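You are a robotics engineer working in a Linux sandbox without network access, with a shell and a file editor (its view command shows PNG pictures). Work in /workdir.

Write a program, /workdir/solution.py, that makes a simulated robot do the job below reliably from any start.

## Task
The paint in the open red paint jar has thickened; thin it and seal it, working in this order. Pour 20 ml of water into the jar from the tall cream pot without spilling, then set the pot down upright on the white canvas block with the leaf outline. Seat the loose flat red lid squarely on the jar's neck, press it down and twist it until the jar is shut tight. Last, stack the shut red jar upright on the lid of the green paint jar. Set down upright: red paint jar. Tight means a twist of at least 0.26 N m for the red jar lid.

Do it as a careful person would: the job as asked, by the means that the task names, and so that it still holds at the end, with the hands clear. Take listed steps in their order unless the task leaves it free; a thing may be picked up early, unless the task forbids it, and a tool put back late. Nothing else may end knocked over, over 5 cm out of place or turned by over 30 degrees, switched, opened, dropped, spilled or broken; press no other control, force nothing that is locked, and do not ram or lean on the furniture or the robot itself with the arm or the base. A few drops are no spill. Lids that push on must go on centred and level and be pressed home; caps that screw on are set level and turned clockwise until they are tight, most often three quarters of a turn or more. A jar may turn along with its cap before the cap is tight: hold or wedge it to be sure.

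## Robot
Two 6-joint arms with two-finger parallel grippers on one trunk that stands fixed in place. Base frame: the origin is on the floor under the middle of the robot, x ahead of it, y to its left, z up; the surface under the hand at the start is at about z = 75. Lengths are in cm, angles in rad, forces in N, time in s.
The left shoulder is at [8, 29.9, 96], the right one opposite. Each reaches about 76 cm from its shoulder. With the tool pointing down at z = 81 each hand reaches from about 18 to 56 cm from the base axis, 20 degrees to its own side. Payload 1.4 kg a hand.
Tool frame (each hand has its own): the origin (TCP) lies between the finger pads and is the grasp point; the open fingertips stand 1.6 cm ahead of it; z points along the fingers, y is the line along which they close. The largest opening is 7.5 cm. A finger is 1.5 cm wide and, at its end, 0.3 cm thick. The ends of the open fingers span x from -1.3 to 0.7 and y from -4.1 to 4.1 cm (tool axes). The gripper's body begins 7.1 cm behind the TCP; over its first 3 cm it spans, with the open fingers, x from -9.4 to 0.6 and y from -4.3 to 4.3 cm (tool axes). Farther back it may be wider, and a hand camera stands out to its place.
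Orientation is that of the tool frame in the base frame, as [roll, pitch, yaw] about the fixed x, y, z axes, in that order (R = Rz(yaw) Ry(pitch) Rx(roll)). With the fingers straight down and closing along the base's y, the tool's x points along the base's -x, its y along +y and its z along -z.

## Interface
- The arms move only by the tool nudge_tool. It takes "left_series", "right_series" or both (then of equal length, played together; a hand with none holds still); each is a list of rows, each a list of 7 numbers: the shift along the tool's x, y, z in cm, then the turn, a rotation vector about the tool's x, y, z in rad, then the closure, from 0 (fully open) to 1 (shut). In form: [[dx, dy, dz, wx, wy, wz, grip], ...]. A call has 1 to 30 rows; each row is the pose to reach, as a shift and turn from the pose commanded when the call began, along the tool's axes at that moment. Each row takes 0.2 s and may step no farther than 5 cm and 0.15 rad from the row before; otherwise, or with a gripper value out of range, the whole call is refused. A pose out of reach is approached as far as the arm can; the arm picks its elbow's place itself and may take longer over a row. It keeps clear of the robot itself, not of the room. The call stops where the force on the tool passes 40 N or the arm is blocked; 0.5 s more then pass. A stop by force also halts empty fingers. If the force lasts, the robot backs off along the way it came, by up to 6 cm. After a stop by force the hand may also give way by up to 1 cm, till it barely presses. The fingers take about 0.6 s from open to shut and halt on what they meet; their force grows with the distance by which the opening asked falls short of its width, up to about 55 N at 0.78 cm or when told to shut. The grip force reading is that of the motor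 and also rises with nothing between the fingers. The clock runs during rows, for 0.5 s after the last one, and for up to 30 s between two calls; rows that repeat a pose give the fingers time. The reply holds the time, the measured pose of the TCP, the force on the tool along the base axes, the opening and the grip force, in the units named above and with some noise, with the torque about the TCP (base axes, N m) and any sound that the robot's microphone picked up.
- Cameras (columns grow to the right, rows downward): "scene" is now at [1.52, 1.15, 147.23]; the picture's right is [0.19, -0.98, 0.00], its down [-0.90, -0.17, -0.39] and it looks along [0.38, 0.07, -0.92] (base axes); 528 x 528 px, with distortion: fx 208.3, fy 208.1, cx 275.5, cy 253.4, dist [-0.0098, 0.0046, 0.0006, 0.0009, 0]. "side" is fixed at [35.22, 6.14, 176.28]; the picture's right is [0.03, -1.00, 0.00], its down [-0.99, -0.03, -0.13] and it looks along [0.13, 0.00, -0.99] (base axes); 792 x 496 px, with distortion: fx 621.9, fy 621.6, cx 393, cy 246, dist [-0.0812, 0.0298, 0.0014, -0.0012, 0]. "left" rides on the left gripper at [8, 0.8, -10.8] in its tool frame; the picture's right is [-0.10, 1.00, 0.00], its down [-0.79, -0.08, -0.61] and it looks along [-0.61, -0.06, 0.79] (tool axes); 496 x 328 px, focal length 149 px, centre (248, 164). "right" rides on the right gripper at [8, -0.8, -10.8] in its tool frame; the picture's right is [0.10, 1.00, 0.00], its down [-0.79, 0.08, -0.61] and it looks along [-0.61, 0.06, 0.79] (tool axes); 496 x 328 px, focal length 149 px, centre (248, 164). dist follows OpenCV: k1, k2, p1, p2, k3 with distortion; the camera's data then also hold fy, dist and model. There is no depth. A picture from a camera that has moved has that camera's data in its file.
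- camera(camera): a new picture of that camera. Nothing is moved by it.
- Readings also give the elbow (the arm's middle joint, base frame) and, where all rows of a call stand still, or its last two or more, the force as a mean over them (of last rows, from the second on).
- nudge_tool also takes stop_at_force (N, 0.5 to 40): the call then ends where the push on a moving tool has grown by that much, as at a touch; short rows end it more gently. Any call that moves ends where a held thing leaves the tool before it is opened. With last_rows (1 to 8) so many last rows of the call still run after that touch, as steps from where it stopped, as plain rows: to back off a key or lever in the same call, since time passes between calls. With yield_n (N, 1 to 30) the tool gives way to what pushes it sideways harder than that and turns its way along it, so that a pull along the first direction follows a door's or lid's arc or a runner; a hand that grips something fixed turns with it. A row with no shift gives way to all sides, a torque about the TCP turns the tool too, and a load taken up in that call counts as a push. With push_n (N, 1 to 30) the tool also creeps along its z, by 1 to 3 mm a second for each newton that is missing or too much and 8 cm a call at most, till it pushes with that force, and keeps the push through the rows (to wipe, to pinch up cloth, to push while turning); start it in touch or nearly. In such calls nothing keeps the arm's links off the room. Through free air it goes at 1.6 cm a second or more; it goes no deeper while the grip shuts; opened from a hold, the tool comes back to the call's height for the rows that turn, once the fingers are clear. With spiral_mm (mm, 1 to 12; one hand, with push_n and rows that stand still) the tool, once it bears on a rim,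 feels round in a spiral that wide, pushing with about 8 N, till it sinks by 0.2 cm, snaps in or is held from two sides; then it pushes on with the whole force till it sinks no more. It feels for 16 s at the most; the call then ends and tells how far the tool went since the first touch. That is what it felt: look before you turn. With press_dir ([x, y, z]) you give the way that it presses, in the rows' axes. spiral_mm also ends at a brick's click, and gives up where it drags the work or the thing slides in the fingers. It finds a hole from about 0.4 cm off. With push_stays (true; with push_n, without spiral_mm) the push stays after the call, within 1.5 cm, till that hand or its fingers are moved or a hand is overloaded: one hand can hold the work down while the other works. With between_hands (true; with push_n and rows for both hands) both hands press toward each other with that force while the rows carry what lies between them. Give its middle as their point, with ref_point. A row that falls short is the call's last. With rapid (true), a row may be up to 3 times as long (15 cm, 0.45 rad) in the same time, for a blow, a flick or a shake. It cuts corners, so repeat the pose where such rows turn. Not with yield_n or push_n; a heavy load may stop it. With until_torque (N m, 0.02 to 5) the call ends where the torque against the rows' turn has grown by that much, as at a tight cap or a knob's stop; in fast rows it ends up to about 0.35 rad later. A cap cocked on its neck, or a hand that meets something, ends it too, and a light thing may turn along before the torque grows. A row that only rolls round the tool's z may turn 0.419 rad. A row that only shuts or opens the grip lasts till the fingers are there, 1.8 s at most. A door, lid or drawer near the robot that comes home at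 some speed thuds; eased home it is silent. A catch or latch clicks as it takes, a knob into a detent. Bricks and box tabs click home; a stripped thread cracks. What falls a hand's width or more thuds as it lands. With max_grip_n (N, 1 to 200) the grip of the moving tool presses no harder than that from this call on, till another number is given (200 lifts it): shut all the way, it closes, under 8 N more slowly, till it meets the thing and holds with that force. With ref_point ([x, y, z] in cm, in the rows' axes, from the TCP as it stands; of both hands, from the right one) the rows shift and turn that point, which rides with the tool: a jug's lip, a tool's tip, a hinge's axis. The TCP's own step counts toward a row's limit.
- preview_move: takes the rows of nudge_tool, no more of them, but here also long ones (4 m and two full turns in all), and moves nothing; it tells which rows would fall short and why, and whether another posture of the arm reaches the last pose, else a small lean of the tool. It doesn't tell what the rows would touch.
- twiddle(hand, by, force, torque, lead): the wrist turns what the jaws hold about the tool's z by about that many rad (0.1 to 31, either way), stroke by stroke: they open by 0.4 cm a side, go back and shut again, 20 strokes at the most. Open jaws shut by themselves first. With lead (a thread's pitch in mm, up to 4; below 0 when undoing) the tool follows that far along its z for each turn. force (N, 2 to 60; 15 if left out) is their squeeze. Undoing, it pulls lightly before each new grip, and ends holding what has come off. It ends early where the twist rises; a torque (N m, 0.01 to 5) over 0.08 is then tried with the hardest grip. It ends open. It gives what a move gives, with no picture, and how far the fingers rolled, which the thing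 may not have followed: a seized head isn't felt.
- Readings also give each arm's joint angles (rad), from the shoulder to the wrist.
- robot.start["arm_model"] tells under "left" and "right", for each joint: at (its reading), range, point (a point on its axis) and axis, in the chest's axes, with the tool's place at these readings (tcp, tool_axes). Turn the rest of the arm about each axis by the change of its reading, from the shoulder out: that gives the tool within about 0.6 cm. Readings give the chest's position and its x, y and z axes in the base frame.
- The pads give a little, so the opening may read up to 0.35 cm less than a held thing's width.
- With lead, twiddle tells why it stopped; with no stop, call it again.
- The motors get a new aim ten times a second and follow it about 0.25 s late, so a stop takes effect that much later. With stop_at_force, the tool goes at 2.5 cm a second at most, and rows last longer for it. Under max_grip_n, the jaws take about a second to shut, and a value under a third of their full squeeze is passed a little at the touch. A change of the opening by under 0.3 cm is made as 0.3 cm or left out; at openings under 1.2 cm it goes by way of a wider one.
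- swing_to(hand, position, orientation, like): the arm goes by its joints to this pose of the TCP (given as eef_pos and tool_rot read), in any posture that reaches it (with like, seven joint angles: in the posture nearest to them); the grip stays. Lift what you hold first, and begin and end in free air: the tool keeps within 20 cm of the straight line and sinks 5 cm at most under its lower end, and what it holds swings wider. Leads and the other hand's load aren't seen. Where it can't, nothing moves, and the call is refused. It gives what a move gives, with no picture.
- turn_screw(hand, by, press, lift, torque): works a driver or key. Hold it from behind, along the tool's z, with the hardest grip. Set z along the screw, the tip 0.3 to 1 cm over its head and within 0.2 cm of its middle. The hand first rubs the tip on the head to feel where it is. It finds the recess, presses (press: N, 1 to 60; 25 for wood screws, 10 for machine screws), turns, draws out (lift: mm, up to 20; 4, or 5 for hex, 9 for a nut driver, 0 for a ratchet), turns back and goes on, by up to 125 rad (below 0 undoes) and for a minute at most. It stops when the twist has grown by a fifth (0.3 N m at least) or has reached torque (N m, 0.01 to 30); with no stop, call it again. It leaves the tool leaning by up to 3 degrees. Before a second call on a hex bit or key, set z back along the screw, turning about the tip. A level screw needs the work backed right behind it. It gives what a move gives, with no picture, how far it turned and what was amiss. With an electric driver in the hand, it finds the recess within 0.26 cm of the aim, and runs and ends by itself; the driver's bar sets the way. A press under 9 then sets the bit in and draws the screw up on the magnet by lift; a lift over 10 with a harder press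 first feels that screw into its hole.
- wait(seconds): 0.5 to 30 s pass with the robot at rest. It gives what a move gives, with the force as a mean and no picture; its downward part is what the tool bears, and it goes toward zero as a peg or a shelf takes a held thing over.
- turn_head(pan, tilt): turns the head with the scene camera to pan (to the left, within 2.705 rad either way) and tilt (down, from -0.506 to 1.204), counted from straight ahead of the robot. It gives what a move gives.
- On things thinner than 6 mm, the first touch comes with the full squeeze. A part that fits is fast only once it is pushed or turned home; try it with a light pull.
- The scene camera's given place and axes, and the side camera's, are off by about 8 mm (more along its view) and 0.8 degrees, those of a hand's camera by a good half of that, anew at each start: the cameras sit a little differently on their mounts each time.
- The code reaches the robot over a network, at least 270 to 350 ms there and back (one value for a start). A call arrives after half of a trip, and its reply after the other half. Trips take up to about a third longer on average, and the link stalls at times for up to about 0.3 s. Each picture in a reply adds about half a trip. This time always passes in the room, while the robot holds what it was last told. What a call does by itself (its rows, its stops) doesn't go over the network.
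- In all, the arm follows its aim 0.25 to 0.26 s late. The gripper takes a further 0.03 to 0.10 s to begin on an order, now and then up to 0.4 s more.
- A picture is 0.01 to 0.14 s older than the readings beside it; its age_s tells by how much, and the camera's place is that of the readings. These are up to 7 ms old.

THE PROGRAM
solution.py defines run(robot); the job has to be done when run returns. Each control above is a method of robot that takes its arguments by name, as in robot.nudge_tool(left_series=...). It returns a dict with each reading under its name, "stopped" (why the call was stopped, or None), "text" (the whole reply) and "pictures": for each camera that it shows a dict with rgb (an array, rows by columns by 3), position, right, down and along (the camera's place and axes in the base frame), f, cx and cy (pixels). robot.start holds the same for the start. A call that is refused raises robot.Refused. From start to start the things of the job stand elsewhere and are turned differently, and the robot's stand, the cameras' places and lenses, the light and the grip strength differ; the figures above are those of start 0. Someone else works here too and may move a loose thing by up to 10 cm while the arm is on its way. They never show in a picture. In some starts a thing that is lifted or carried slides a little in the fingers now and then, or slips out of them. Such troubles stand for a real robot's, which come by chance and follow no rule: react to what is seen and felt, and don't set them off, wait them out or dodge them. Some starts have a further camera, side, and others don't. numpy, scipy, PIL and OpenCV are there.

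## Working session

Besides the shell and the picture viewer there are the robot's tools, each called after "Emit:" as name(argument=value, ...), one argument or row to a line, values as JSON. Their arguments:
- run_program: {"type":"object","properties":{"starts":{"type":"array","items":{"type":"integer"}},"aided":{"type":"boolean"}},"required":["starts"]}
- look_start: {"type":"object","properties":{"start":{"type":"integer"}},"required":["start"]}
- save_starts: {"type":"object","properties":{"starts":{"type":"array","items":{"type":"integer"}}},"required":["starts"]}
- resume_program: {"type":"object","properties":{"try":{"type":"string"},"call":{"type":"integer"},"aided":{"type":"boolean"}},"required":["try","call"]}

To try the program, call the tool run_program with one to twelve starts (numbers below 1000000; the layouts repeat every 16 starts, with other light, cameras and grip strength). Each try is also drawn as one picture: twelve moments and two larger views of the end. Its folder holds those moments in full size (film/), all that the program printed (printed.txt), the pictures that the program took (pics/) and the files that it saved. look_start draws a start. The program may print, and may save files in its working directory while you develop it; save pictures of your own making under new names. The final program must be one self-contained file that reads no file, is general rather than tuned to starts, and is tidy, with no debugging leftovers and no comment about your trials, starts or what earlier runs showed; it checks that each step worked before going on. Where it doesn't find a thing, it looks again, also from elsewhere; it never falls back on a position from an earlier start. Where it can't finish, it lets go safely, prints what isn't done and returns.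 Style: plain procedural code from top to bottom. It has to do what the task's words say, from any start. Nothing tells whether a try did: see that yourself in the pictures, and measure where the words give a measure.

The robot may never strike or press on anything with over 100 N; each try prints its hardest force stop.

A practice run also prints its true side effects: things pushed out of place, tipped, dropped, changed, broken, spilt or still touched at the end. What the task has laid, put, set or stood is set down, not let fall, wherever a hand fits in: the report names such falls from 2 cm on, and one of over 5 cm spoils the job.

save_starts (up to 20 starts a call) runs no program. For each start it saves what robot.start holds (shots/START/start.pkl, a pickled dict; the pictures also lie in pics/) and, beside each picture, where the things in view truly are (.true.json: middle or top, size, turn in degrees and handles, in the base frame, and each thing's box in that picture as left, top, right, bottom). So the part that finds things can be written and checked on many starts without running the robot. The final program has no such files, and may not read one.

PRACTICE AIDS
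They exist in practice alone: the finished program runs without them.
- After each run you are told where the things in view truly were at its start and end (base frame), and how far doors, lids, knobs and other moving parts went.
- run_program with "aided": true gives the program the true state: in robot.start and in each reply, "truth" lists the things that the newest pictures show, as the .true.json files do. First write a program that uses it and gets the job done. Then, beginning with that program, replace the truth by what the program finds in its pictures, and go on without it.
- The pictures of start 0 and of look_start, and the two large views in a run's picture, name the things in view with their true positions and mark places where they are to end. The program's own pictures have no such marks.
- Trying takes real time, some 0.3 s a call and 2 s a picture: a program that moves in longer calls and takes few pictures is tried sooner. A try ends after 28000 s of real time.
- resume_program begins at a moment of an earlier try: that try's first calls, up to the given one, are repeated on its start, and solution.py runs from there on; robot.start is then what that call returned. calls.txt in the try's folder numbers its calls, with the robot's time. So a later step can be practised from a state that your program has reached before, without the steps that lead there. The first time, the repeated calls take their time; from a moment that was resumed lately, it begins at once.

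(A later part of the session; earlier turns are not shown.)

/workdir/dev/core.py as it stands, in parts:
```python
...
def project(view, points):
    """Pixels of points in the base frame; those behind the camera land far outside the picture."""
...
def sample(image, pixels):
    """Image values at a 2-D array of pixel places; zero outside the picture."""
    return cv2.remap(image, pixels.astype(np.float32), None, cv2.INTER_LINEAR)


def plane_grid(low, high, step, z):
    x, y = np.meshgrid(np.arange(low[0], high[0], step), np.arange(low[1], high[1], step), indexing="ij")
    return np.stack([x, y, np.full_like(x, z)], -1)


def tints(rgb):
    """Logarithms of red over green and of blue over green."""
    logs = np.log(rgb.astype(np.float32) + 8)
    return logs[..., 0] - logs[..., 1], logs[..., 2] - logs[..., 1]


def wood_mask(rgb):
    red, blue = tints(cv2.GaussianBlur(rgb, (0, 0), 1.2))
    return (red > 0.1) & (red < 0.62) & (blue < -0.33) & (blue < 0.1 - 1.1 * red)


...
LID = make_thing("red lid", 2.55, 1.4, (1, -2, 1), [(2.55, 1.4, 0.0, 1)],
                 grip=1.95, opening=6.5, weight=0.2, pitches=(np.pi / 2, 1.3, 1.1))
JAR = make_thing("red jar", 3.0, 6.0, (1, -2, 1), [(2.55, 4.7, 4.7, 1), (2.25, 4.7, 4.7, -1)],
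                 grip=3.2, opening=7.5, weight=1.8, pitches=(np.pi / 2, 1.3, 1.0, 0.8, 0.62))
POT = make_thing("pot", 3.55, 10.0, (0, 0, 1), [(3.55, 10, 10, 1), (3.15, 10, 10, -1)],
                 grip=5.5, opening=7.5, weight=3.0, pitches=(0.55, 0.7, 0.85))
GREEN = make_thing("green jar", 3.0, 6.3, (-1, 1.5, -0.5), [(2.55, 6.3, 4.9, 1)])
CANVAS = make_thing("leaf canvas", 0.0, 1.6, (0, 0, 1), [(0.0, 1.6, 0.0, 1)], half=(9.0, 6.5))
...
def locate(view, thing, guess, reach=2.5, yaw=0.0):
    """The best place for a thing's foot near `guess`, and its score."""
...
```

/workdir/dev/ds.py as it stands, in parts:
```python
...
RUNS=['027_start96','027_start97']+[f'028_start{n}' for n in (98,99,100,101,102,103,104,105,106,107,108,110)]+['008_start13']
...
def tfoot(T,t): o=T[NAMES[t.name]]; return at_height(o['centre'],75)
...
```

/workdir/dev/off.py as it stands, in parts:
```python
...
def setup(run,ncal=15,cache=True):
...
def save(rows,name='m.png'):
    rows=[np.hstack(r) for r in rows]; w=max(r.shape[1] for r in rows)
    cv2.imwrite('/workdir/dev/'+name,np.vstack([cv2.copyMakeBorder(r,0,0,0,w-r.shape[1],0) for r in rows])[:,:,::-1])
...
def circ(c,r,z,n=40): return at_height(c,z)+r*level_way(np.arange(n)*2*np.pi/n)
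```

```bash
cd /workdir/dev && cat p2_cam.py p3_find.py
```

```text
# ---------------------------------------------------------------- cameras

def camera_axes(picture):
    return Rotation.from_matrix(np.stack([picture["right"], picture["down"], picture["along"]], 1)).as_matrix()


def make_view(camera, picture):
    """A picture with its lens and its camera's pose, as given and as corrected."""
    view = SimpleNamespace(
        camera=camera, rgb=np.ascontiguousarray(picture["rgb"]), given=(np.array(picture["position"]), camera_axes(picture)),
        focal=np.array([picture["f"], picture.get("fy", picture["f"])]), middle=np.array([picture["cx"], picture["cy"]]) - 0.5,
        dist=np.array(picture.get("dist", np.zeros(5)), float), arm=getattr(world, camera, None))
    if view.arm:
        axes = view.given[1] @ view.arm.read_mount[1].T
        view.joints = inverse(view.arm, view.given[0] - axes @ view.arm.read_mount[0], axes, true=False)[0]
    place_view(view)
    return view


def place_view(view):
    if view.arm:
        position, axes = forward(view.arm, view.joints)
        view.position, view.axes = position + axes @ view.arm.mount[0], axes @ view.arm.mount[1]
    else:
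        view.position = view.given[0] + view.given[1] @ world.head_error[:3]
        view.axes = view.given[1] @ turn(world.head_error[3:])


def look(camera):
    return make_view(camera, world.robot.camera(camera=camera)["pictures"][camera])


def project(view, points):
    """Pixels of points in the base frame; those behind the camera land far outside the picture."""
    local = (points - view.position) @ view.axes
    depth = np.maximum(local[..., 2], 1e-3)
    x, y = np.clip(local[..., 0] / depth, -9, 9), np.clip(local[..., 1] / depth, -9, 9)
    k1, k2, p1, p2, k3 = view.dist
    r2 = x * x + y * y
    scale = 1 + r2 * (k1 + r2 * (k2 + r2 * k3))
    bent = np.stack([x * scale + 2 * p1 * x * y + p2 * (r2 + 2 * x * x),
                     y * scale + 2 * p2 * x * y + p1 * (r2 + 2 * y * y)], -1)
    return np.where(local[..., 2:] > 0.5, bent * view.focal + view.middle, -1e4)


def sample(image, pixels):
    """Image values at a 2-D array of pixel places; zero outside the picture."""
    return cv2.remap(image, pixels.astype(np.float32), None, cv2.INTER_LINEAR)


def plane_grid(low, high, step, z):
    x, y = np.meshgrid(np.arange(low[0], high[0], step), np.arange(low[1], high[1], step), indexing="ij")
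    return np.stack([x, y, np.full_like(x, z)], -1)


def tints(rgb):
    """Logarithms of red over green and of blue over green."""
    logs = np.log(rgb.astype(np.float32) + 8)
    return logs[..., 0] - logs[..., 1], logs[..., 2] - logs[..., 1]


def wood_mask(rgb):
    red, blue = tints(cv2.GaussianBlur(rgb, (0, 0), 1.2))
    return (red > 0.1) & (red < 0.62) & (blue < -0.33) & (blue < 0.1 - 1.1 * red)


# ---------------------------------------------------------------- self-calibration

def table_features(view):
    """Marks in the table's grain: places on the table, rays in the camera's axes, descriptors."""
    low, step = np.array([15.0, -55.0]), 0.14
    grid = plane_grid(low, (90, 55), step, TABLE)
    pixels = project(view, grid)
    grey = cv2.remap(cv2.cvtColor(view.rgb, cv2.COLOR_RGB2GRAY), pixels.astype(np.float32), None, cv2.INTER_CUBIC)
    usable = cv2.erode(wood_mask(view.rgb).astype(np.uint8), np.ones((5, 5)), borderValue=0)
    usable = sample(usable, pixels) * (view.position[2] - TABLE > 0.35 * length(grid - view.position))
    marks, descriptors = cv2.SIFT_create(2000, contrastThreshold=0.012, edgeThreshold=20).detectAndCompute(grey, usable)
    places = low + step * (np.array([mark.pt[::-1] for mark in marks]).reshape(-1, 2) - 0.25)
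    rays = (np.c_[places, np.full(len(places), TABLE)] - view.position) @ view.axes
    return places, rays / rays[:, 2:], descriptors


def match_features(first, second, reach):
    """Rays to the marks that two pictures share, or None."""
    if min(len(first[0]), len(second[0])) < 20:
        return None
    a, b = first[2], second[2]
    unlike = (a * a).sum(1)[:, None] + (b * b).sum(1) - 2 * a @ b.T
    unlike[cdist(first[0], second[0]) > reach] = 1e9
    best = np.argpartition(unlike, 1, axis=1)[:, :2]
    scores = np.take_along_axis(unlike, best, 1)
    i = np.flatnonzero((scores[:, 0] < 0.68 * scores[:, 1]) & (scores[:, 1] < 1e9))
    j = best[i, 0]
    if len(i) < 15:
        return None
    mapping, agree = cv2.findHomography(first[0][i], second[0][j], cv2.RANSAC, 0.25)
    if mapping is None or agree.sum() < 15:
        return None
    keep = np.flatnonzero(agree)[:80]
    return first[1][i[keep]], second[1][j[keep]]


def transfer_error(first, second, rays, seen):
    """Pixel errors of table marks carried over from one camera pose to another."""
    ways = rays @ first.axes.T
    local = (first.position + ways * ((TABLE - first.position[2]) / ways[:, 2:]) - second.position) @ second.axes
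    return (local[:, :2] / local[:, 2:] - seen[:, :2]) * second.focal


def apply_errors(errors, views):
    """Set both arms' joint offsets, sag and camera mounts, the head camera's error, and each picture's play."""
    for arm, part in zip(world.arms, errors[:26].reshape(2, 13)):
        arm.offsets, arm.sag = part[:6], part[6]
        arm.mount = (arm.read_mount[0] + part[7:10], turn(part[10:]) @ arm.read_mount[1])
    world.head_error = errors[26:32]
    for view, play in zip(views, errors[32:].reshape(-1, 6)):
        place_view(view)
        view.position, view.axes = view.position + play[:3], turn(play[3:]) @ view.axes


def fit_errors(views, pairs, errors):
    """Gauss-Newton fit of the errors that make the shared marks agree.  Returns them and the median miss."""
    spread = np.r_[([0.007, 0.008, 0.01, 0.05, 0.05, 0.06, 0.15, 0.5, 0.2, 0.7] + [0.006] * 3) * 2,
                   0.6, 0.6, 1.0, [0.012] * 3, ([0.07] * 3 + [0.003] * 3) * len(views)]
    for tolerance in (20, 8, 3, 1.2, 0.7, 0.7):
        poses = []
        for nudge in np.r_[np.eye(32, len(errors)) * 1e-5, np.zeros((1, len(errors)))]:
            apply_errors(errors + nudge, views)
            poses.append([(view.position, view.axes) for view in views])
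        slopes = np.zeros((len(views), 6, len(errors)))
        for n, view in enumerate(views):
            slopes[n, :, :32] = np.array([np.r_[pose[n][0] - view.position, turn_vector(pose[n][1] @ view.axes.T)]
                                          for pose in poses[:32]]).T / 1e-5
            slopes[n, :, 32 + 6 * n:38 + 6 * n] = np.eye(6)
        normal, pull, misses = np.diag(spread ** -2), errors / spread ** 2, []
        for (i, j), (rays, seen) in pairs.items():
            miss = transfer_error(views[i], views[j], rays, seen)
            changes = [transfer_error(shifted(views[i], step[:6]), shifted(views[j], step[6:]), rays, seen) - miss
                       for step in np.eye(12) * 1e-5]
            slope = np.stack(changes, -1).reshape(-1, 12) / 1e-5
            weighted = slope.T / np.repeat(1 + (length(miss) / tolerance) ** 2, 2)
            chain = np.r_[slopes[i], slopes[j]]
            normal += chain.T @ (weighted @ slope) @ chain
            pull += chain.T @ (weighted @ miss.ravel())
            misses.append(length(miss))
        errors = errors - np.linalg.solve(normal, pull)
    apply_errors(errors, views)
    return errors, np.median(np.concatenate(misses))


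def shifted(view, step):
    return SimpleNamespace(position=view.position + step[:3], axes=turn(step[3:]) @ view.axes, focal=view.focal)


def calibrate(views):
    """Find where the hands and cameras truly are from the table's grain.  Returns whether that worked."""
    errors = np.zeros(32 + 6 * len(views))
    apply_errors(errors, views)
    for reach in (9.0, 2.0):
        features = [table_features(view) for view in views]
        pairs = {(i, j): match_features(features[i], features[j], reach) for i in range(len(views)) for j in range(i)}
        pairs = {key: pair for key, pair in pairs.items() if pair}
        if not pairs:
            return False
        errors, miss = fit_errors(views, pairs, errors)
    links = [sum(n in key for key in pairs) for n in range(len(views))]
    print(f"calibration: {len(pairs)} pairs of pictures agree within {miss:.2f} px")
    return miss < 1 and all(sum(view.arm is arm and count > 1 for view, count in zip(views, links)) >= 5 for arm in world.arms)


# ---------------------------------------------------------------- finding things

def make_thing(name, radius, height, mix, rims, half=(0.0, 0.0), **holding):
    """`mix` weighs the colours that set the thing off; a rim is (radius, far height, near height, sign)."""
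    return SimpleNamespace(name=name, radius=radius, height=height, mix=mix, rims=rims, half=half, yaw=0.0, foot=None, **holding)


LID = make_thing("red lid", 2.55, 1.4, (1, -2, 1), [(2.55, 1.4, 0.0, 1)],
                 grip=1.95, opening=6.5, weight=0.2, pitches=(np.pi / 2, 1.3, 1.1))
JAR = make_thing("red jar", 3.0, 6.0, (1, -2, 1), [(2.55, 4.7, 4.7, 1), (2.25, 4.7, 4.7, -1)],
                 grip=3.2, opening=7.5, weight=1.8, pitches=(np.pi / 2, 1.3, 1.0, 0.8, 0.62))
POT = make_thing("pot", 3.55, 10.0, (0, 0, 1), [(3.55, 10, 10, 1), (3.15, 10, 10, -1)],
                 grip=5.5, opening=7.5, weight=3.0, pitches=(0.55, 0.7, 0.85))
GREEN = make_thing("green jar", 3.0, 6.3, (-1, 1.5, -0.5), [(2.55, 6.3, 4.9, 1)])
CANVAS = make_thing("leaf canvas", 0.0, 1.6, (0, 0, 1), [(0.0, 1.6, 0.0, 1)], half=(9.0, 6.5))
THINGS = [LID, JAR, POT, GREEN, CANVAS]
AROUND = level_way(np.arange(48) * np.pi / 24)


def slopes_of(view, mix, blur=0.9):
    image = view.rgb.astype(np.float32) @ np.float32(mix)
    return np.stack([ndimage.gaussian_filter(image, blur, order=order) for order in ((0, 1), (1, 0))], -1)


def sample_finely(image, pixels):
    places = np.moveaxis(pixels, -1, 0)[::-1]
    return np.stack([ndimage.map_coordinates(plane, places, order=1) for plane in np.moveaxis(image, -1, 0)], -1)


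def outline(radius, half, yaw):
    """Points along a circle, or else a rectangle, about the origin, and the outward direction at each."""
    if radius:
        return radius * AROUND, AROUND
    corners = np.array([(1, -1, 0), (1, 1, 0), (-1, 1, 0), (-1, -1, 0)]) * (*half, 0) @ about(2, yaw).T
    sides = [np.linspace(a, b, 14)[1:-1] for a, b in zip(corners, np.roll(corners, -1, 0))]
    return np.concatenate(sides), level_way(yaw + np.repeat(np.arange(4), 12) * np.pi / 2)


def rim_scores(view, slopes, thing, feet, yaw=0.0):
    """How well (up to 1) the picture's edges follow the rims of a thing standing at each of `feet`."""
    middle, scores = feet.mean(0), []
    for radius, far, near, sign in thing.rims:
        rim, ways = outline(radius, thing.half, yaw)
        rim = rim + np.where(((view.position - middle - rim) * ways).sum(1) > 0, near, far)[:, None] * UP
        along = project(view, middle + rim + 0.01 * np.cross(UP, ways)) - project(view, middle + rim)
        outward = along[:, ::-1] * (-1, 1) / (length(along)[:, None] + 1e-9)
        rise = (sample_finely(slopes, project(view, feet[:, None] + rim)) * outward).sum(-1)
        scores.append(np.tanh(-sign * rise / 15).mean(1))
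    return np.mean(scores, 0)


def locate(view, thing, guess, reach=2.5, yaw=0.0):
    """The best place for a thing's foot near `guess`, and its score."""
    slopes = slopes_of(view, thing.mix)
    for span, step in ((reach, 0.12), (0.2, 0.02)):
        feet = plane_grid(guess - span, guess + span + step / 2, step, guess[2]).reshape(-1, 3)
        scores = rim_scores(view, slopes, thing, feet, yaw)
        guess = feet[scores.argmax()]
    return guess, scores.max()
```

```bash
cd /workdir/dev && cat p4_plan.py p5_hand.py
```

```text
# ---------------------------------------------------------------- keeping clear

CHART_CORNER, CHART_END, CLUTTER_HEIGHT = np.array([0.0, -70.0]), np.array([100.0, 70.0]), 14.0


def solid(foot, height, radius=0.0, half=(0.0, 0.0), yaw=0.0):
    """An upright box with rounded corners; without `half` sizes, a cylinder."""
    return SimpleNamespace(foot=np.array(foot, float), height=height, radius=radius, half=half, yaw=yaw)


def trunk():
    """The robot's beam, mast and shoulders, with the margin that its controller keeps."""
    margin = world.body_margin
    return [solid((4, 0, 81 - margin), 9.5 + 2 * margin, 2 + margin, half=(10, 42)), solid((0, 0, 0), 160, 6 + margin),
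            solid((6, 30, 83), 18, 6.5 + margin), solid((6, -30, 83), 18, 6.5 + margin)]


def gap_to(body, points):
    """Signed distance of points from a solid."""
    local = (points - body.foot) @ about(2, body.yaw)
    aside = length(np.maximum(abs(local[..., :2]) - body.half, 0)) - body.radius
    over = abs(local[..., 2] - body.height / 2) - body.height / 2
    return np.hypot(np.maximum(aside, 0), np.maximum(over, 0)) + np.minimum(np.maximum(aside, over), 0)


def hand_balls(arm, opening):
    """Balls [x, y, z, radius] in the tool frame that cover the fingers, the gripper's body and its camera."""
    balls = []
    for z, back, radius in ((1.3, -0.6, 0.3), (0, -1.1, 0.4), (-1.5, -2.4, 0.6), (-3, -3.9, 0.8), (-4.5, -5.4, 1.1), (-6.2, -7.8, 1.4)):
        balls += [(x, side * (opening / 2 + radius), z, radius)
                  for x in np.linspace(0.65 - radius, back, 2 + int(-back / 2)) for side in (1, -1)]
    balls += [(x, y, -8.6, 1.7) for x in (-8, -5.6, -3.2, -0.8) for y in (-3, 0, 3)]
    balls += [(-4.4, 0, z, 3.1) for z in (-11.5, -14.5, -17.5)] + [(x, 0, -12.3, 0.8) for x in (0, 2, 4, 6)]
    return np.array(balls + [(8.6, -0.8 * arm.sign, -12.1, 1.7)])


def load_balls(load):
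    """Small balls [x, y, z, radius] in the tool frame along the wall of a round thing that is held."""
    thing = load.thing
    wall = np.array([(thing.radius - 0.3) * way + z * UP
                     for way in AROUND[::4] for z in np.linspace(0.3, thing.height - 0.3, 2 + int(thing.height / 3))])
    return np.c_[load.foot + wall @ tool_axes(0, load.pitch), np.full(len(wall), 0.3)]


def make_load(thing, pitch, grip):
    """A thing standing upright in a hand of that pitch, its foot (in the tool frame) `grip` under the TCP."""
    return SimpleNamespace(thing=thing, pitch=pitch, foot=-grip * UP @ tool_axes(0, pitch), width=2 * thing.radius)


def arm_balls(arm, joints, opening, load=None):
    """Balls [x, y, z, radius] that cover the forearm, the hand and what it holds, for one posture or many."""
    elbow, forearm_end, wrist, position, axes = skeleton(arm, joints)
    balls = np.r_[hand_balls(arm, opening), load_balls(load)] if load else hand_balls(arm, opening)
    slope, out = joints[..., 1:4].sum(-1)[..., None], level_way(arm.sign * joints[..., 0])
    motor = wrist + 5.3 * (np.sin(slope) * UP - np.cos(slope) * out)
    links = [elbow + part * (forearm_end - elbow) for part in (0.2, 0.4, 0.6, 0.8, 1)] + [(forearm_end + motor) / 2, motor]
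    centres = np.concatenate([np.stack(links, -2), position[..., None, :] + balls[:, :3] @ np.swapaxes(axes, -1, -2)], -2)
    radii = np.broadcast_to(np.r_[[4.5] * 5, 4, 3.7, balls[:, 3]], centres.shape[:-1])
    return np.concatenate([centres, radii[..., None]], -1)


def mate_of(arm):
    return world.left if arm is world.right else world.right


def held(thing):
    """The arm that holds a thing, or None."""
    return next((arm for arm in world.arms if arm.load and arm.load.thing is thing), None)


def solids(*but):
    """The trunk and the things that stand about, except for those named."""
    return trunk() + [thing for thing in THINGS if thing.foot is not None and not held(thing) and thing not in but]


def map_value(chart, points):
    """Values of a chart of the table, with 1 cm cells, at points."""
    return ndimage.map_coordinates(chart, np.moveaxis(points[..., :2] - CHART_CORNER, -1, 0), order=1, mode="nearest")


def clearance(balls, bodies, others=None):
    """The least gap (up to 4 cm) of each set of balls to the table, the clutter, the solids and other balls."""
    centres, radii = balls[..., :3], balls[..., 3]
    gaps = centres[..., 2] - TABLE + np.where(radii < 0.5, 2.0, 0.0)
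    gaps = np.minimum(gaps, np.maximum(map_value(world.clutter, centres), centres[..., 2] - TABLE - CLUTTER_HEIGHT))
    for body in bodies:
        gaps = np.minimum(gaps, gap_to(body, centres))
    if others is not None:
        others = others.reshape(-1, 4)
        gaps = np.minimum(gaps, (cdist(centres.reshape(-1, 3), others[:, :3]) - others[:, 3]).min(1).reshape(gaps.shape))
    return np.minimum((gaps - radii).min(-1), 4.0)


def merits(arm, sequences, bodies, opening, load=None, others=None):
    """A score up to 2 for each sequence of poses: negative where it is out of reach or too close to something."""
    joints, room = joints_for(arm, sequences)
    room = room.min(-1)
    scores = np.full(room.shape, -9.0)
    reached = room > 0.04
    if reached.any():
        gaps = clearance(arm_balls(arm, joints[reached], opening, load), bodies, others).min(-1)
        scores[reached] = np.where(gaps > 0.7, np.minimum(gaps, 3) / 3 + np.minimum(room[reached], 0.3) / 0.3, -9)
    return scores


def travel(arm, goal, speed=14.0, bodies=None):
    """Go to a pose over the lowest way that is clear."""
    here, mate, ways = pose_of(arm), mate_of(arm), []
    bodies, others = solids() if bodies is None else bodies, arm_balls(mate, mate.joints, mate.opening, mate.load)
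    for rise in (0, 1.5, 3, 5, 7, 10, 14, 18):
        z = min(here[2], goal[2]) + rise
        over = [moved(here, up=max(z - here[2], 0)), moved(goal, up=max(z - goal[2], 0))]
        path, room = joints_for(arm, route(arm, [here, *over, goal]))
        if room[1:].min() > min(0, room[0]) - 0.01:
            gaps = clearance(arm_balls(arm, path, arm.opening, arm.load), bodies, others)
            steps = 0.4 * np.arange(len(gaps))
            wanted = np.minimum(np.minimum(gaps[0] + steps, gaps[-1] + steps[::-1]) - 0.5, 2.0)
            ways.append((min((gaps - wanted).min(), 0), -rise, over))
            if ways[-1][0] == 0:
                break
    if not ways or max(ways)[0] < -1.2:
        raise Trouble(f"the {arm.name} hand has no clear way to {np.round(goal[:3], 1)}")
    glide(arm, *max(ways)[2], goal, speed=speed)


def parking_pose(arm):
    return np.array([22, -44 * arm.sign, 98, -0.7 * arm.sign, 1.25])


def park(arm):
    if miss_of(arm, parking_pose(arm)) > 2:
        travel(arm, parking_pose(arm), speed=18)


# ---------------------------------------------------------------- taking things and setting them down

APPROACH = 7.5


def rays_to(arm, poses, point):
    """Where a point lies for the hand's camera at these poses: in the camera's axes, and in the base's."""
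    axes = tool_axes(poses[..., 3], poses[..., 4])
    rays = point - poses[..., :3] - axes @ arm.mount[0]
    return (rays[..., None, :] @ axes @ arm.mount[1])[..., 0, :], rays


def lookout(arm, thing, near):
    """A pose close to `near` from which the hand's camera looks down on a thing, past what the hand holds."""
    top = thing.foot + thing.height * UP
    heading, back, rise, pitch = choices(np.r_[HEADINGS, near[3]], (-3, 0, 4, 8), (6, 8),
                                         [arm.load.pitch] if arm.load else (0.8, 1.0, 1.3, np.pi / 2))
    poses = poses_at(top + rise[:, None] * UP - back[:, None] * level_way(heading), heading, pitch)
    if arm.load:
        poses[:, :3] -= tool_axes(heading, pitch) @ arm.load.foot
    local, rays = rays_to(arm, poses, top)
    depression = np.arctan2(-rays[:, 2], length(rays[:, :2]))
    costs = 2 * abs(wrapped(heading - near[3])) + abs(pitch - near[4]) + 0.2 * length(rays) + 5 * np.maximum(0.8 - depression, 0)
    down = local[:, 1] / local[:, 2]
    usable = np.flatnonzero((down > -0.85) & (down < (-0.38 if arm.load else -0.1)))
    for n in usable[np.argsort(costs[usable])]:
        if merits(arm, poses[n, None, None], solids(), arm.opening, arm.load)[0] > 0.8:
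            return poses[n]
    raise Trouble(f"the {arm.name} hand can't get a look at the {thing.name}")


def sight(arm, thing):
    """Look closely at a thing and correct its place.  Returns the view."""
    pause()
    view = look(arm.name)
    foot, score = locate(view, thing, thing.foot, yaw=thing.yaw)
    if score < 0.2:
        raise Trouble(f"the {thing.name} isn't where it was")
    thing.foot = foot
    return view


def handholds(arm, thing, foot, pitch):
    """Grasps all round a thing that stands at `foot`, and their merits."""
    grasps = poses_at(foot + thing.grip * UP, HEADINGS, pitch)
    ways = np.stack([moved(grasps, back=APPROACH), moved(grasps, back=APPROACH / 2), grasps, moved(grasps, up=3)], 1)
    awkward = 0.1 * abs(wrapped(HEADINGS - heading_of(foot - arm.base)))
    return grasps, merits(arm, ways, solids(thing), thing.opening) + 0.2 - awkward


def pick_up(arm, thing, grasp):
    """Take a thing with a grasp planned for its last known place, and lift it a little."""
    park(mate_of(arm))
    set_jaws(arm, thing.opening)
    travel(arm, lookout(arm, thing, grasp))
    sight(arm, thing)
    grasp = poses_at(thing.foot + thing.grip * UP, *grasp[3:])
    travel(arm, moved(grasp, back=APPROACH))
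    glide(arm, moved(grasp, back=0.6 * APPROACH), speed=6)
    settle(arm, moved(grasp, back=0.6 * APPROACH))
    glide(arm, grasp, speed=4)
    if settle(arm, grasp) > 0.8:
        raise Trouble(f"the {arm.name} hand didn't get to the {thing.name}")
    set_jaws(arm, 0)
    if not -0.6 < arm.opening - 2 * thing.radius < 0.3:
        raise Trouble(f"the {arm.name} hand missed the {thing.name}")
    arm.load, arm.weight = make_load(thing, grasp[4], thing.grip), thing.weight
    glide(arm, moved(grasp, up=2), speed=4)


def placing_pose(arm, foot, heading):
    """The pose in which what the hand holds stands upright at `foot`."""
    return poses_at(foot - tool_axes(heading, arm.load.pitch) @ arm.load.foot, heading, arm.load.pitch)


def set_down(arm, foot, heading):
    """Stand what the hand holds at `foot`, let go and draw back."""
    thing, pose = arm.load.thing, placing_pose(arm, foot, heading)
    travel(arm, moved(pose, up=2), speed=10)
    settle(arm, moved(pose, up=2))
    glide(arm, moved(pose, up=0.3), speed=3)
    settle(arm, moved(pose, up=0.3), within=0.25, tries=2)
    bear(arm, -1.5)
    if pose_of(arm)[2] < pose[2] - 1.2:
        bear(arm, thing.weight)
        glide(arm, moved(pose, up=2), speed=4)
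        raise Trouble(f"nothing took the weight of the {thing.name}")
    bear(arm, 0)
    arm.load, thing.foot = None, foot
    let_go(arm, thing.opening)


def let_go(arm, opening=FULL_OPENING):
    set_jaws(arm, opening)
    glide(arm, moved(pose_of(arm), back=APPROACH), speed=5)
```

```bash
cd /workdir/dev && cat x0.py devwrap.py build.sh off.py ds.py old_p5.txt
```

```text
def go(arm,p,speed=16):
    q,room=joints_for(arm,np.array(p,float))
    if room<0.0: print('no reach',p,room); return False
    follow(arm,timed(arm,np.linspace(arm.joints,q,12),speed)); return True
def prelude(robot,jaws=False):
    world.robot=robot; world.head_error=np.zeros(6); world.clutter=np.full((2,2),99.)
    world.left,world.right=world.arms=[make_arm(n,robot.start) for n in('left','right')]
    for a in world.arms:
        p=pose_of(a)
        if p[2]<95: go(a,p+[-3,0,7,0,0])
        go(a,parking_pose(a))
    note(robot.turn_head(pan=0,tilt=1.0))
    views=[look('scene')]
    for a in world.arms:
        for r,bearing,rel,pitch,z in [(34,.35,0,1.45,93),(40,.6,.95,1.3,91),(38,.75,-.95,1.4,92),(53,.7,0,.95,91),(41,.6,-.8,.9,91),(42,.5,.7,.9,91),(42,.85,0,1.5,90)]:
            b=a.sign*bearing
            p=at_height(a.base+r*level_way(b),z)
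            if go(a,[*p,b+a.sign*rel,pitch]): pause(); views.append(look(a.name))
        go(a,parking_pose(a))
    calibrate(views)
    for t,n in zip(THINGS,('red jar lid','red paint jar','brush pot','green paint jar','leaf canvas block')):
        t.tname=n; t.foot=foot(n)
    CANVAS.yaw=np.radians(robot.truth['leaf canvas block']['yaw']); JAR.yaw=np.radians(robot.truth['red paint jar']['yaw']+90)
    for t in (LID,POT,GREEN): t.foot=locate(views[0],t,t.foot)[0]
    JAR.foot+=LID.foot-foot(LID.tname); CANVAS.foot+=POT.foot-foot(POT.tname)
def foot(n):
    o=world.robot.truth[n]; return at_height(o['centre'],o['foot_top_z'][0])
def tr(*things):
    T=world.robot.truth; print('   ',*[f"{t.name} {T[t.tname]['centre']} y{T[t.tname]['yaw']:.0f} t{T[t.tname]['tilt']} "+str({k:v for k,v in T[t.tname].items() if k not in('size','box','name','centre','yaw','tilt','foot_top_z')} or '') for t in things])
def st(a,tag=''):
    p,R=forward(a,a.joints); print(tag,a.name[0],pose_of(a),'roll %.3f'%R[2,1],'F',a.force,'T',a.torque,'w',a.opening)


# ================= dev wrapper: record / replay =================
import pickle as _pk, traceback as _tb, os as _os, time as _tm
class _Rec:
    def __init__(s, robot, replay=None):
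        s.r=robot; s.log=[]; s.Refused=robot.Refused; s.start=robot.start; s.old=[]
        if replay:
            D=_pk.load(open(f'/workdir/runs/{replay[0]}/log.pkl','rb')); s.start=D['start']; s.old=D['log'][:replay[1]]
        s.truth={o['name']:o for o in s.start.get('truth',[])}
    def __getattr__(s,name):
        def call(**kw):
            k=len(s.log)
            if k<len(s.old):
                e=s.old[k]
                if e['name']!=name: raise SystemExit(f'replay mismatch at {k+1}: {name} vs {e["name"]}')
                r=e['reply']
            else:
                try: r=getattr(s.r,name)(**kw)
                except s.Refused as x: r=x.args; print('  REFUSED',name,x)
            s.log.append(dict(name=name,kw=kw,reply=r))
            if isinstance(r,tuple): raise s.Refused(*r)
            for o in r.get('truth',[]): s.truth[o['name']]=o
            if k>=len(s.old):
                if r.get('stopped'): print(f'  [{k+1}] STOPPED',r['stopped'])
                for key in r:
                    if key not in _KNOWN and not any(key.endswith(e) for e in _ENDS): print(f'  [{k+1}]',key,':',r[key])
            return r
        return call
_KNOWN={'stopped','text','time_s','chest position','chest axes','head pan, tilt','truth','pictures','taken'}
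_ENDS=('_eef_pos','_tool_rot','_ft_force','_ft_torque','_gripper_width','_gripper_force','joint angles','_elbow','mean force',"z of")
_main=globals().get('experiment') or run
def run(robot):
    import builtins
    np.set_printoptions(precision=2,suppress=True,linewidth=200)
    rec=_Rec(robot,globals().get('REPLAY')); t=_tm.process_time()
    globals()['print']=lambda *a,**k: len(rec.log)>=len(rec.old) and builtins.print(f'#{len(rec.log)}',*a,**k)
    try: _main(rec)
    finally:
        _pk.dump(dict(start=rec.start,log=rec.log),open('log.pkl','wb')); print('cpu',round(_tm.process_time()-t))
#!/bin/bash
# build.sh [experiment.py]  -> dev build ; build.sh final -> clean build
cd /workdir/dev; cat p[0-9]_*.py > core.py
if [ "$1" = final ]; then cp core.py ../solution.py; else cat core.py $1 devwrap.py > ../solution.py; fi
python3 -m py_compile ../solution.py; rm -rf ../__pycache__
# offline helpers
import core,pickle,os,numpy as np,cv2
from core import *
from common import crop
np.set_printoptions(precision=2,suppress=True,linewidth=200)
def setup(run,ncal=15,cache=True):
    D=pickle.load(open(f'/workdir/runs/{run}/log.pkl','rb'))
    world.head_error=np.zeros(6); world.left,world.right=world.arms=[make_arm(n,D['start']) for n in('left','right')]
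    V=[]; T={o['name']:o for o in D['start'].get('truth',[])}
    for k,e in enumerate(D['log']):
        if e['name']=='camera':
            v=make_view(e['kw']['camera'],e['reply']['pictures'][e['kw']['camera']]); v.call=k+1
            T=dict(T); T.update({o['name']:o for o in e['reply'].get('truth',[])}); v.truth=T; V.append(v)
    f=f'/workdir/dev/cache/{run}.pkl'; os.makedirs('/workdir/dev/cache',exist_ok=True)
    if cache and os.path.exists(f): apply_errors(pickle.load(open(f,'rb')),[])
    else:
        calibrate(V[:ncal])
        pickle.dump(np.r_[np.concatenate([np.r_[a.offsets,a.sag,a.mount[0]-a.read_mount[0],turn_vector(a.mount[1]@a.read_mount[1].T)] for a in world.arms]),world.head_error],open(f,'wb'))
    for v in V: place_view(v)
    return D,V,T
def save(rows,name='m.png'):
    rows=[np.hstack(r) for r in rows]; w=max(r.shape[1] for r in rows)
    cv2.imwrite('/workdir/dev/'+name,np.vstack([cv2.copyMakeBorder(r,0,0,0,w-r.shape[1],0) for r in rows])[:,:,::-1])
def zoom(v,P,r,size,pts=(),im=None):
    c=project(v,np.asarray(P,float)) if len(P)==3 else np.array(P); out=crop(v.rgb if im is None else im,c,r,size)
    for Q,col in pts:
        for u in project(v,np.asarray(Q,float)).reshape(-1,2): cv2.circle(out,tuple(np.round((u-c+r)*size/(2*r)).astype(int).tolist()),1,col,-1)
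    return out
def circ(c,r,z,n=40): return at_height(c,z)+r*level_way(np.arange(n)*2*np.pi/n)
from off import *
RUNS=['027_start96','027_start97']+[f'028_start{n}' for n in (98,99,100,101,102,103,104,105,106,107,108,110)]+['008_start13']
NAMES=dict(zip([t.name for t in THINGS],('red jar lid','red paint jar','brush pot','green paint jar','leaf canvas block')))
def tfoot(T,t): o=T[NAMES[t.name]]; return at_height(o['centre'],75)
if __name__=='__main__':
    ims=[]
    for r in RUNS:
        D,V,T=setup(r)
        if r[-3:] in('t96','t97','108','105'):
            v=V[0]; g=plane_grid((10,-62),(80,50),.2,76); ims.append(cv2.remap(v.rgb,project(v,g).astype(np.float32),None,cv2.INTER_CUBIC)[::-1,::-1])
    save([ims[:2],ims[2:]])
# ---------------------------------------------------------------- pouring

def pouring_poses(jar_foot, heading, grip_pitch, grip_height, tilt):
    """Poses that tip the pot forward by `tilt`, its lip low over the jar's mouth and its wall clear of the jar."""
    stem = POT.height - grip_height
    ahead = -0.8 - 3.2 * np.clip(1 - tilt / 0.6, 0, 1) - stem * np.sin(tilt) - POT.radius * np.cos(tilt)
    up = JAR.height + 1.1 + 6 * np.cos(tilt) ** 3 - stem * np.cos(tilt) + POT.radius * np.sin(tilt)
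    return poses_at(jar_foot + ahead[..., None] * level_way(heading) + up[..., None] * UP, heading, grip_pitch + tilt)


def watching_pose(arm, jar_foot, other):
    """A pose from which the arm's camera sees into the jar past the balls of the `other` arm, or None."""
    side, distance, rise, askew, pitch = [grid.ravel() for grid in np.meshgrid(
        HEADINGS, (18, 21, 24, 27, 30), (0.45, 0.6), (-0.9, -0.7, 0.7, 0.9), (0.6, 0.8, 1.0))]
    target = jar_foot + 3.5 * UP
    sight = np.cos(rise)[:, None] * level_way(side) - np.sin(rise)[:, None] * UP
    axes = tool_axes(side + askew, pitch)
    poses = poses_at(target - distance[:, None] * sight - axes @ arm.mount[0], side + askew, pitch)
    ray = (sight[:, None] @ axes @ arm.mount[1])[:, 0]
    joints, room = joints_for(arm, poses)
    centres, radii = other[0].reshape(-1, 3), np.resize(other[1], other[0][..., 0].size)
    costs = distance * ray[:, 2] + 20 * np.maximum(0.25 - room, 0)
    usable = np.flatnonzero((room > 0.06) & (abs(ray[:, 0] / ray[:, 2]) < 1.3) & (abs(ray[:, 1] / ray[:, 2] + 0.5) < 0.3))
    for n in usable[np.argsort(costs[usable])]:
        marks = jar_foot + 2.7 * AROUND[::6] + 2.5 * UP
        lines = np.linspace(marks, target - distance[n] * sight[n], 20)[1:].reshape(-1, 3)
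        hidden = min((cdist(lines, centres) - radii).min(), *(gap_to(body, lines).min() for body in solids(JAR))) < 0.8
        if not hidden and clearance(arm, joints[n], solids(), other=other) > 1.5:
            return poses[n]
    return None
```

```bash
cd /workdir/dev && cat > t20.py <<'E'
from ds import *
ims=[]
for r in RUNS[:12]:
    D,V,T=setup(r)
    v=V[0]; g=plane_grid((10,-62),(92,55),.28,76); ims.append(cv2.remap(v.rgb,project(v,g).astype(np.float32),None,cv2.INTER_CUBIC)[::-1,::-1])
save([ims[i:i+3] for i in range(0,12,3)])
D,V,T=setup(RUNS[0]); 
for k,o in T.items(): print(k,o['centre'],o['size'])
E
python3 t20.py; ls ../shots | head -40
```

```text
brush pot [49.8, 8.8, 81.8] [7.2, 7.0, 10.0]
red paint jar [53.0, 31.9, 78.0] [6.0, 6.0, 6.0]
leaf canvas block [42.8, -15.1, 75.8] [18.0, 13.0, 1.6]
green paint jar [63.0, 11.8, 78.0] [6.0, 6.0, 6.0]
red jar lid [42.0, 19.8, 75.7] [5.1, 5.1, 1.4]
juice cup [73.6, -16.0, 79.9] [7.2, 7.2, 9.8]
green jar lid [63.0, 11.8, 80.6] [5.1, 5.1, 1.4]
water bottle [83.2, -25.6, 89.4] [9.8, 9.8, 28.8]
yellow jar lid [73.0, 10.6, 80.6] [5.1, 5.1, 1.4]
yellow paint jar [73.0, 10.6, 78.0] [6.0, 6.0, 6.0]
green bottle cap [83.2, -25.6, 103.3] [3.4, 3.4, 1.6]
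flower canvas block [89.0, 28.0, 75.8] [18.0, 13.0, 1.6]
0
1
10
11
12
13
14
15
16
17
18
19
2
3
4
5
6
7
8
9
```

View /workdir/dev/m.png

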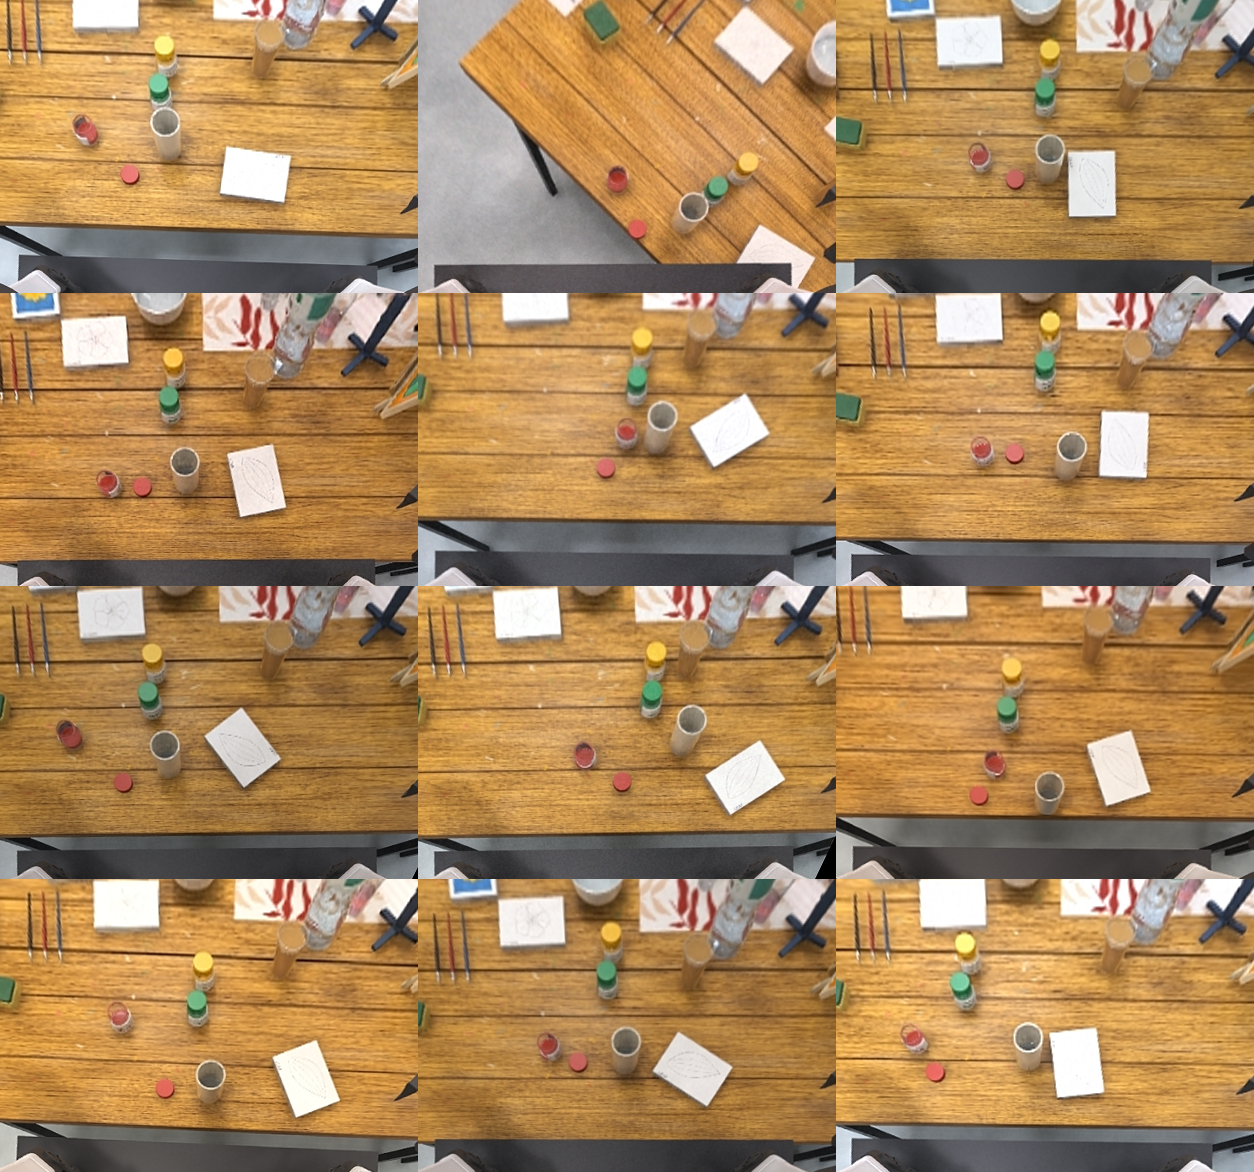

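```bash
cd /workdir/dev && cat > t21.py <<'E'
from ds import *
for r in RUNS:
    D,V,T=setup(r); out=[]
    for v in (V[0],):
        red,blue=tints(cv2.GaussianBlur(v.rgb,(0,0),.7)); g=v.rgb[...,1].astype(np.float32)
        def at(P):
            u=project(v,P)[None]; return '%5.2f %5.2f %3d'%tuple(np.median(sample(a,u)) for a in(red,blue,g))
        sh=locate(v,LID,tfoot(T,LID))[0]-tfoot(T,LID)
        w=wood_mask(v.rgb)
        print(r[-3:],'wood %.2f %.2f %3d'%(np.median(red[w]),np.median(blue[w]),np.median(g[w])),'|lid',at(circ(tfoot(T,LID)+sh,1.2,76.4)),'|jar',at(circ(tfoot(T,JAR)+sh,1.0,77.3)),'|grn',at(circ(tfoot(T,GREEN)+sh,1.2,81.3)),'|can',at(circ(tfoot(T,CANVAS)+sh+(3,0,0),1.5,76.6)),'|pot',at(circ(tfoot(T,POT)+sh,1.8,85)),'|rim',at(circ(tfoot(T,POT)+sh,3.35,85)))
E
python3 t21.py
```

```text
t96 wood 0.27 -0.56 157 |lid  0.62 -0.03 122 |jar  0.67 -0.07  93 |grn -0.45 -0.22 207 |can -0.00 -0.00 254 |pot  0.06 -0.11 134 |rim  0.05 -0.09 215
t97 wood 0.34 -0.59 136 |lid  0.78 -0.10  96 |jar  0.97 -0.23  55 |grn -0.42 -0.25 169 |can  0.06 -0.02 234 |pot  0.12 -0.16 110 |rim  0.12 -0.12 178
t98 wood 0.28 -0.60 131 |lid  0.62 -0.07 102 |jar  0.69 -0.12  75 |grn -0.61 -0.31 163 |can -0.01  0.00 234 |pot  0.06 -0.14 113 |rim  0.08 -0.14 188
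t99 wood 0.34 -0.62 122 |lid  0.73 -0.08  96 |jar  0.95 -0.22  59 |grn -0.47 -0.28 163 |can  0.05 -0.02 228 |pot  0.12 -0.16 102 |rim  0.14 -0.16 146
100 wood 0.29 -0.56 141 |lid  0.63 -0.03 110 |jar  0.83 -0.14  71 |grn -0.59 -0.27 175 |can  0.00  0.00 253 |pot  0.07 -0.11 123 |rim  0.10 -0.14 185
101 wood 0.30 -0.57 139 |lid  0.59 -0.04 120 |jar  0.74 -0.11  78 |grn -0.56 -0.28 173 |can  0.01  0.01 245 |pot  0.08 -0.12 126 |rim  0.11 -0.15 177
102 wood 0.30 -0.61 113 |lid  0.71 -0.09  84 |jar  0.70 -0.13  62 |grn -0.41 -0.24 155 |can  0.01 -0.01 214 |pot  0.08 -0.14  88 |rim  0.10 -0.16 126
103 wood 0.29 -0.60 138 |lid  0.73 -0.08  90 |jar  0.70 -0.10  79 |grn -0.69 -0.36 165 |can  0.00 -0.01 244 |pot  0.07 -0.14 119 |rim  0.09 -0.14 170
104 wood 0.34 -0.64 127 |lid  0.75 -0.15  95 |jar  0.86 -0.20  65 |grn -0.39 -0.31 170 |can  0.05 -0.05 230 |pot  0.14 -0.21 101 |rim  0.17 -0.24 164
105 wood 0.32 -0.65 141 |lid  0.73 -0.14 105 |jar  0.58 -0.14  90 |grn -0.39 -0.31 184 |can  0.02 -0.05 248 |pot  0.12 -0.21 108 |rim  0.15 -0.24 130
106 wood 0.31 -0.61 118 |lid  0.63 -0.07 101 |jar  0.83 -0.18  60 |grn -0.50 -0.29 156 |can  0.02 -0.02 222 |pot  0.08 -0.15 101 |rim  0.11 -0.16 174
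107 wood 0.28 -0.57 154 |lid  0.75 -0.08 106 |jar  0.74 -0.12  85 |grn -0.46 -0.22 205 |can  0.00  0.00 255 |pot  0.06 -0.11 133 |rim  0.10 -0.14 189
108 wood 0.34 -0.62 120 |lid  0.76 -0.11  89 |jar  0.87 -0.22  54 |grn -0.40 -0.27 158 |can  0.05 -0.04 228 |pot  0.11 -0.18  92 |rim  0.12 -0.16 158
110 wood 0.28 -0.60 145 |lid  0.69 -0.10 105 |jar  0.79 -0.19  75 |grn -0.40 -0.23 201 |can -0.00 -0.00 254 |pot  0.06 -0.14 111 |rim  0.09 -0.16 134
t13 wood 0.35 -0.67 127 |lid  0.76 -0.15  89 |jar  0.94 -0.27  60 |grn -0.58 -0.41 155 |can  0.06 -0.06 234 |pot  0.35 -0.65 135 |rim  0.35 -0.63 129
```

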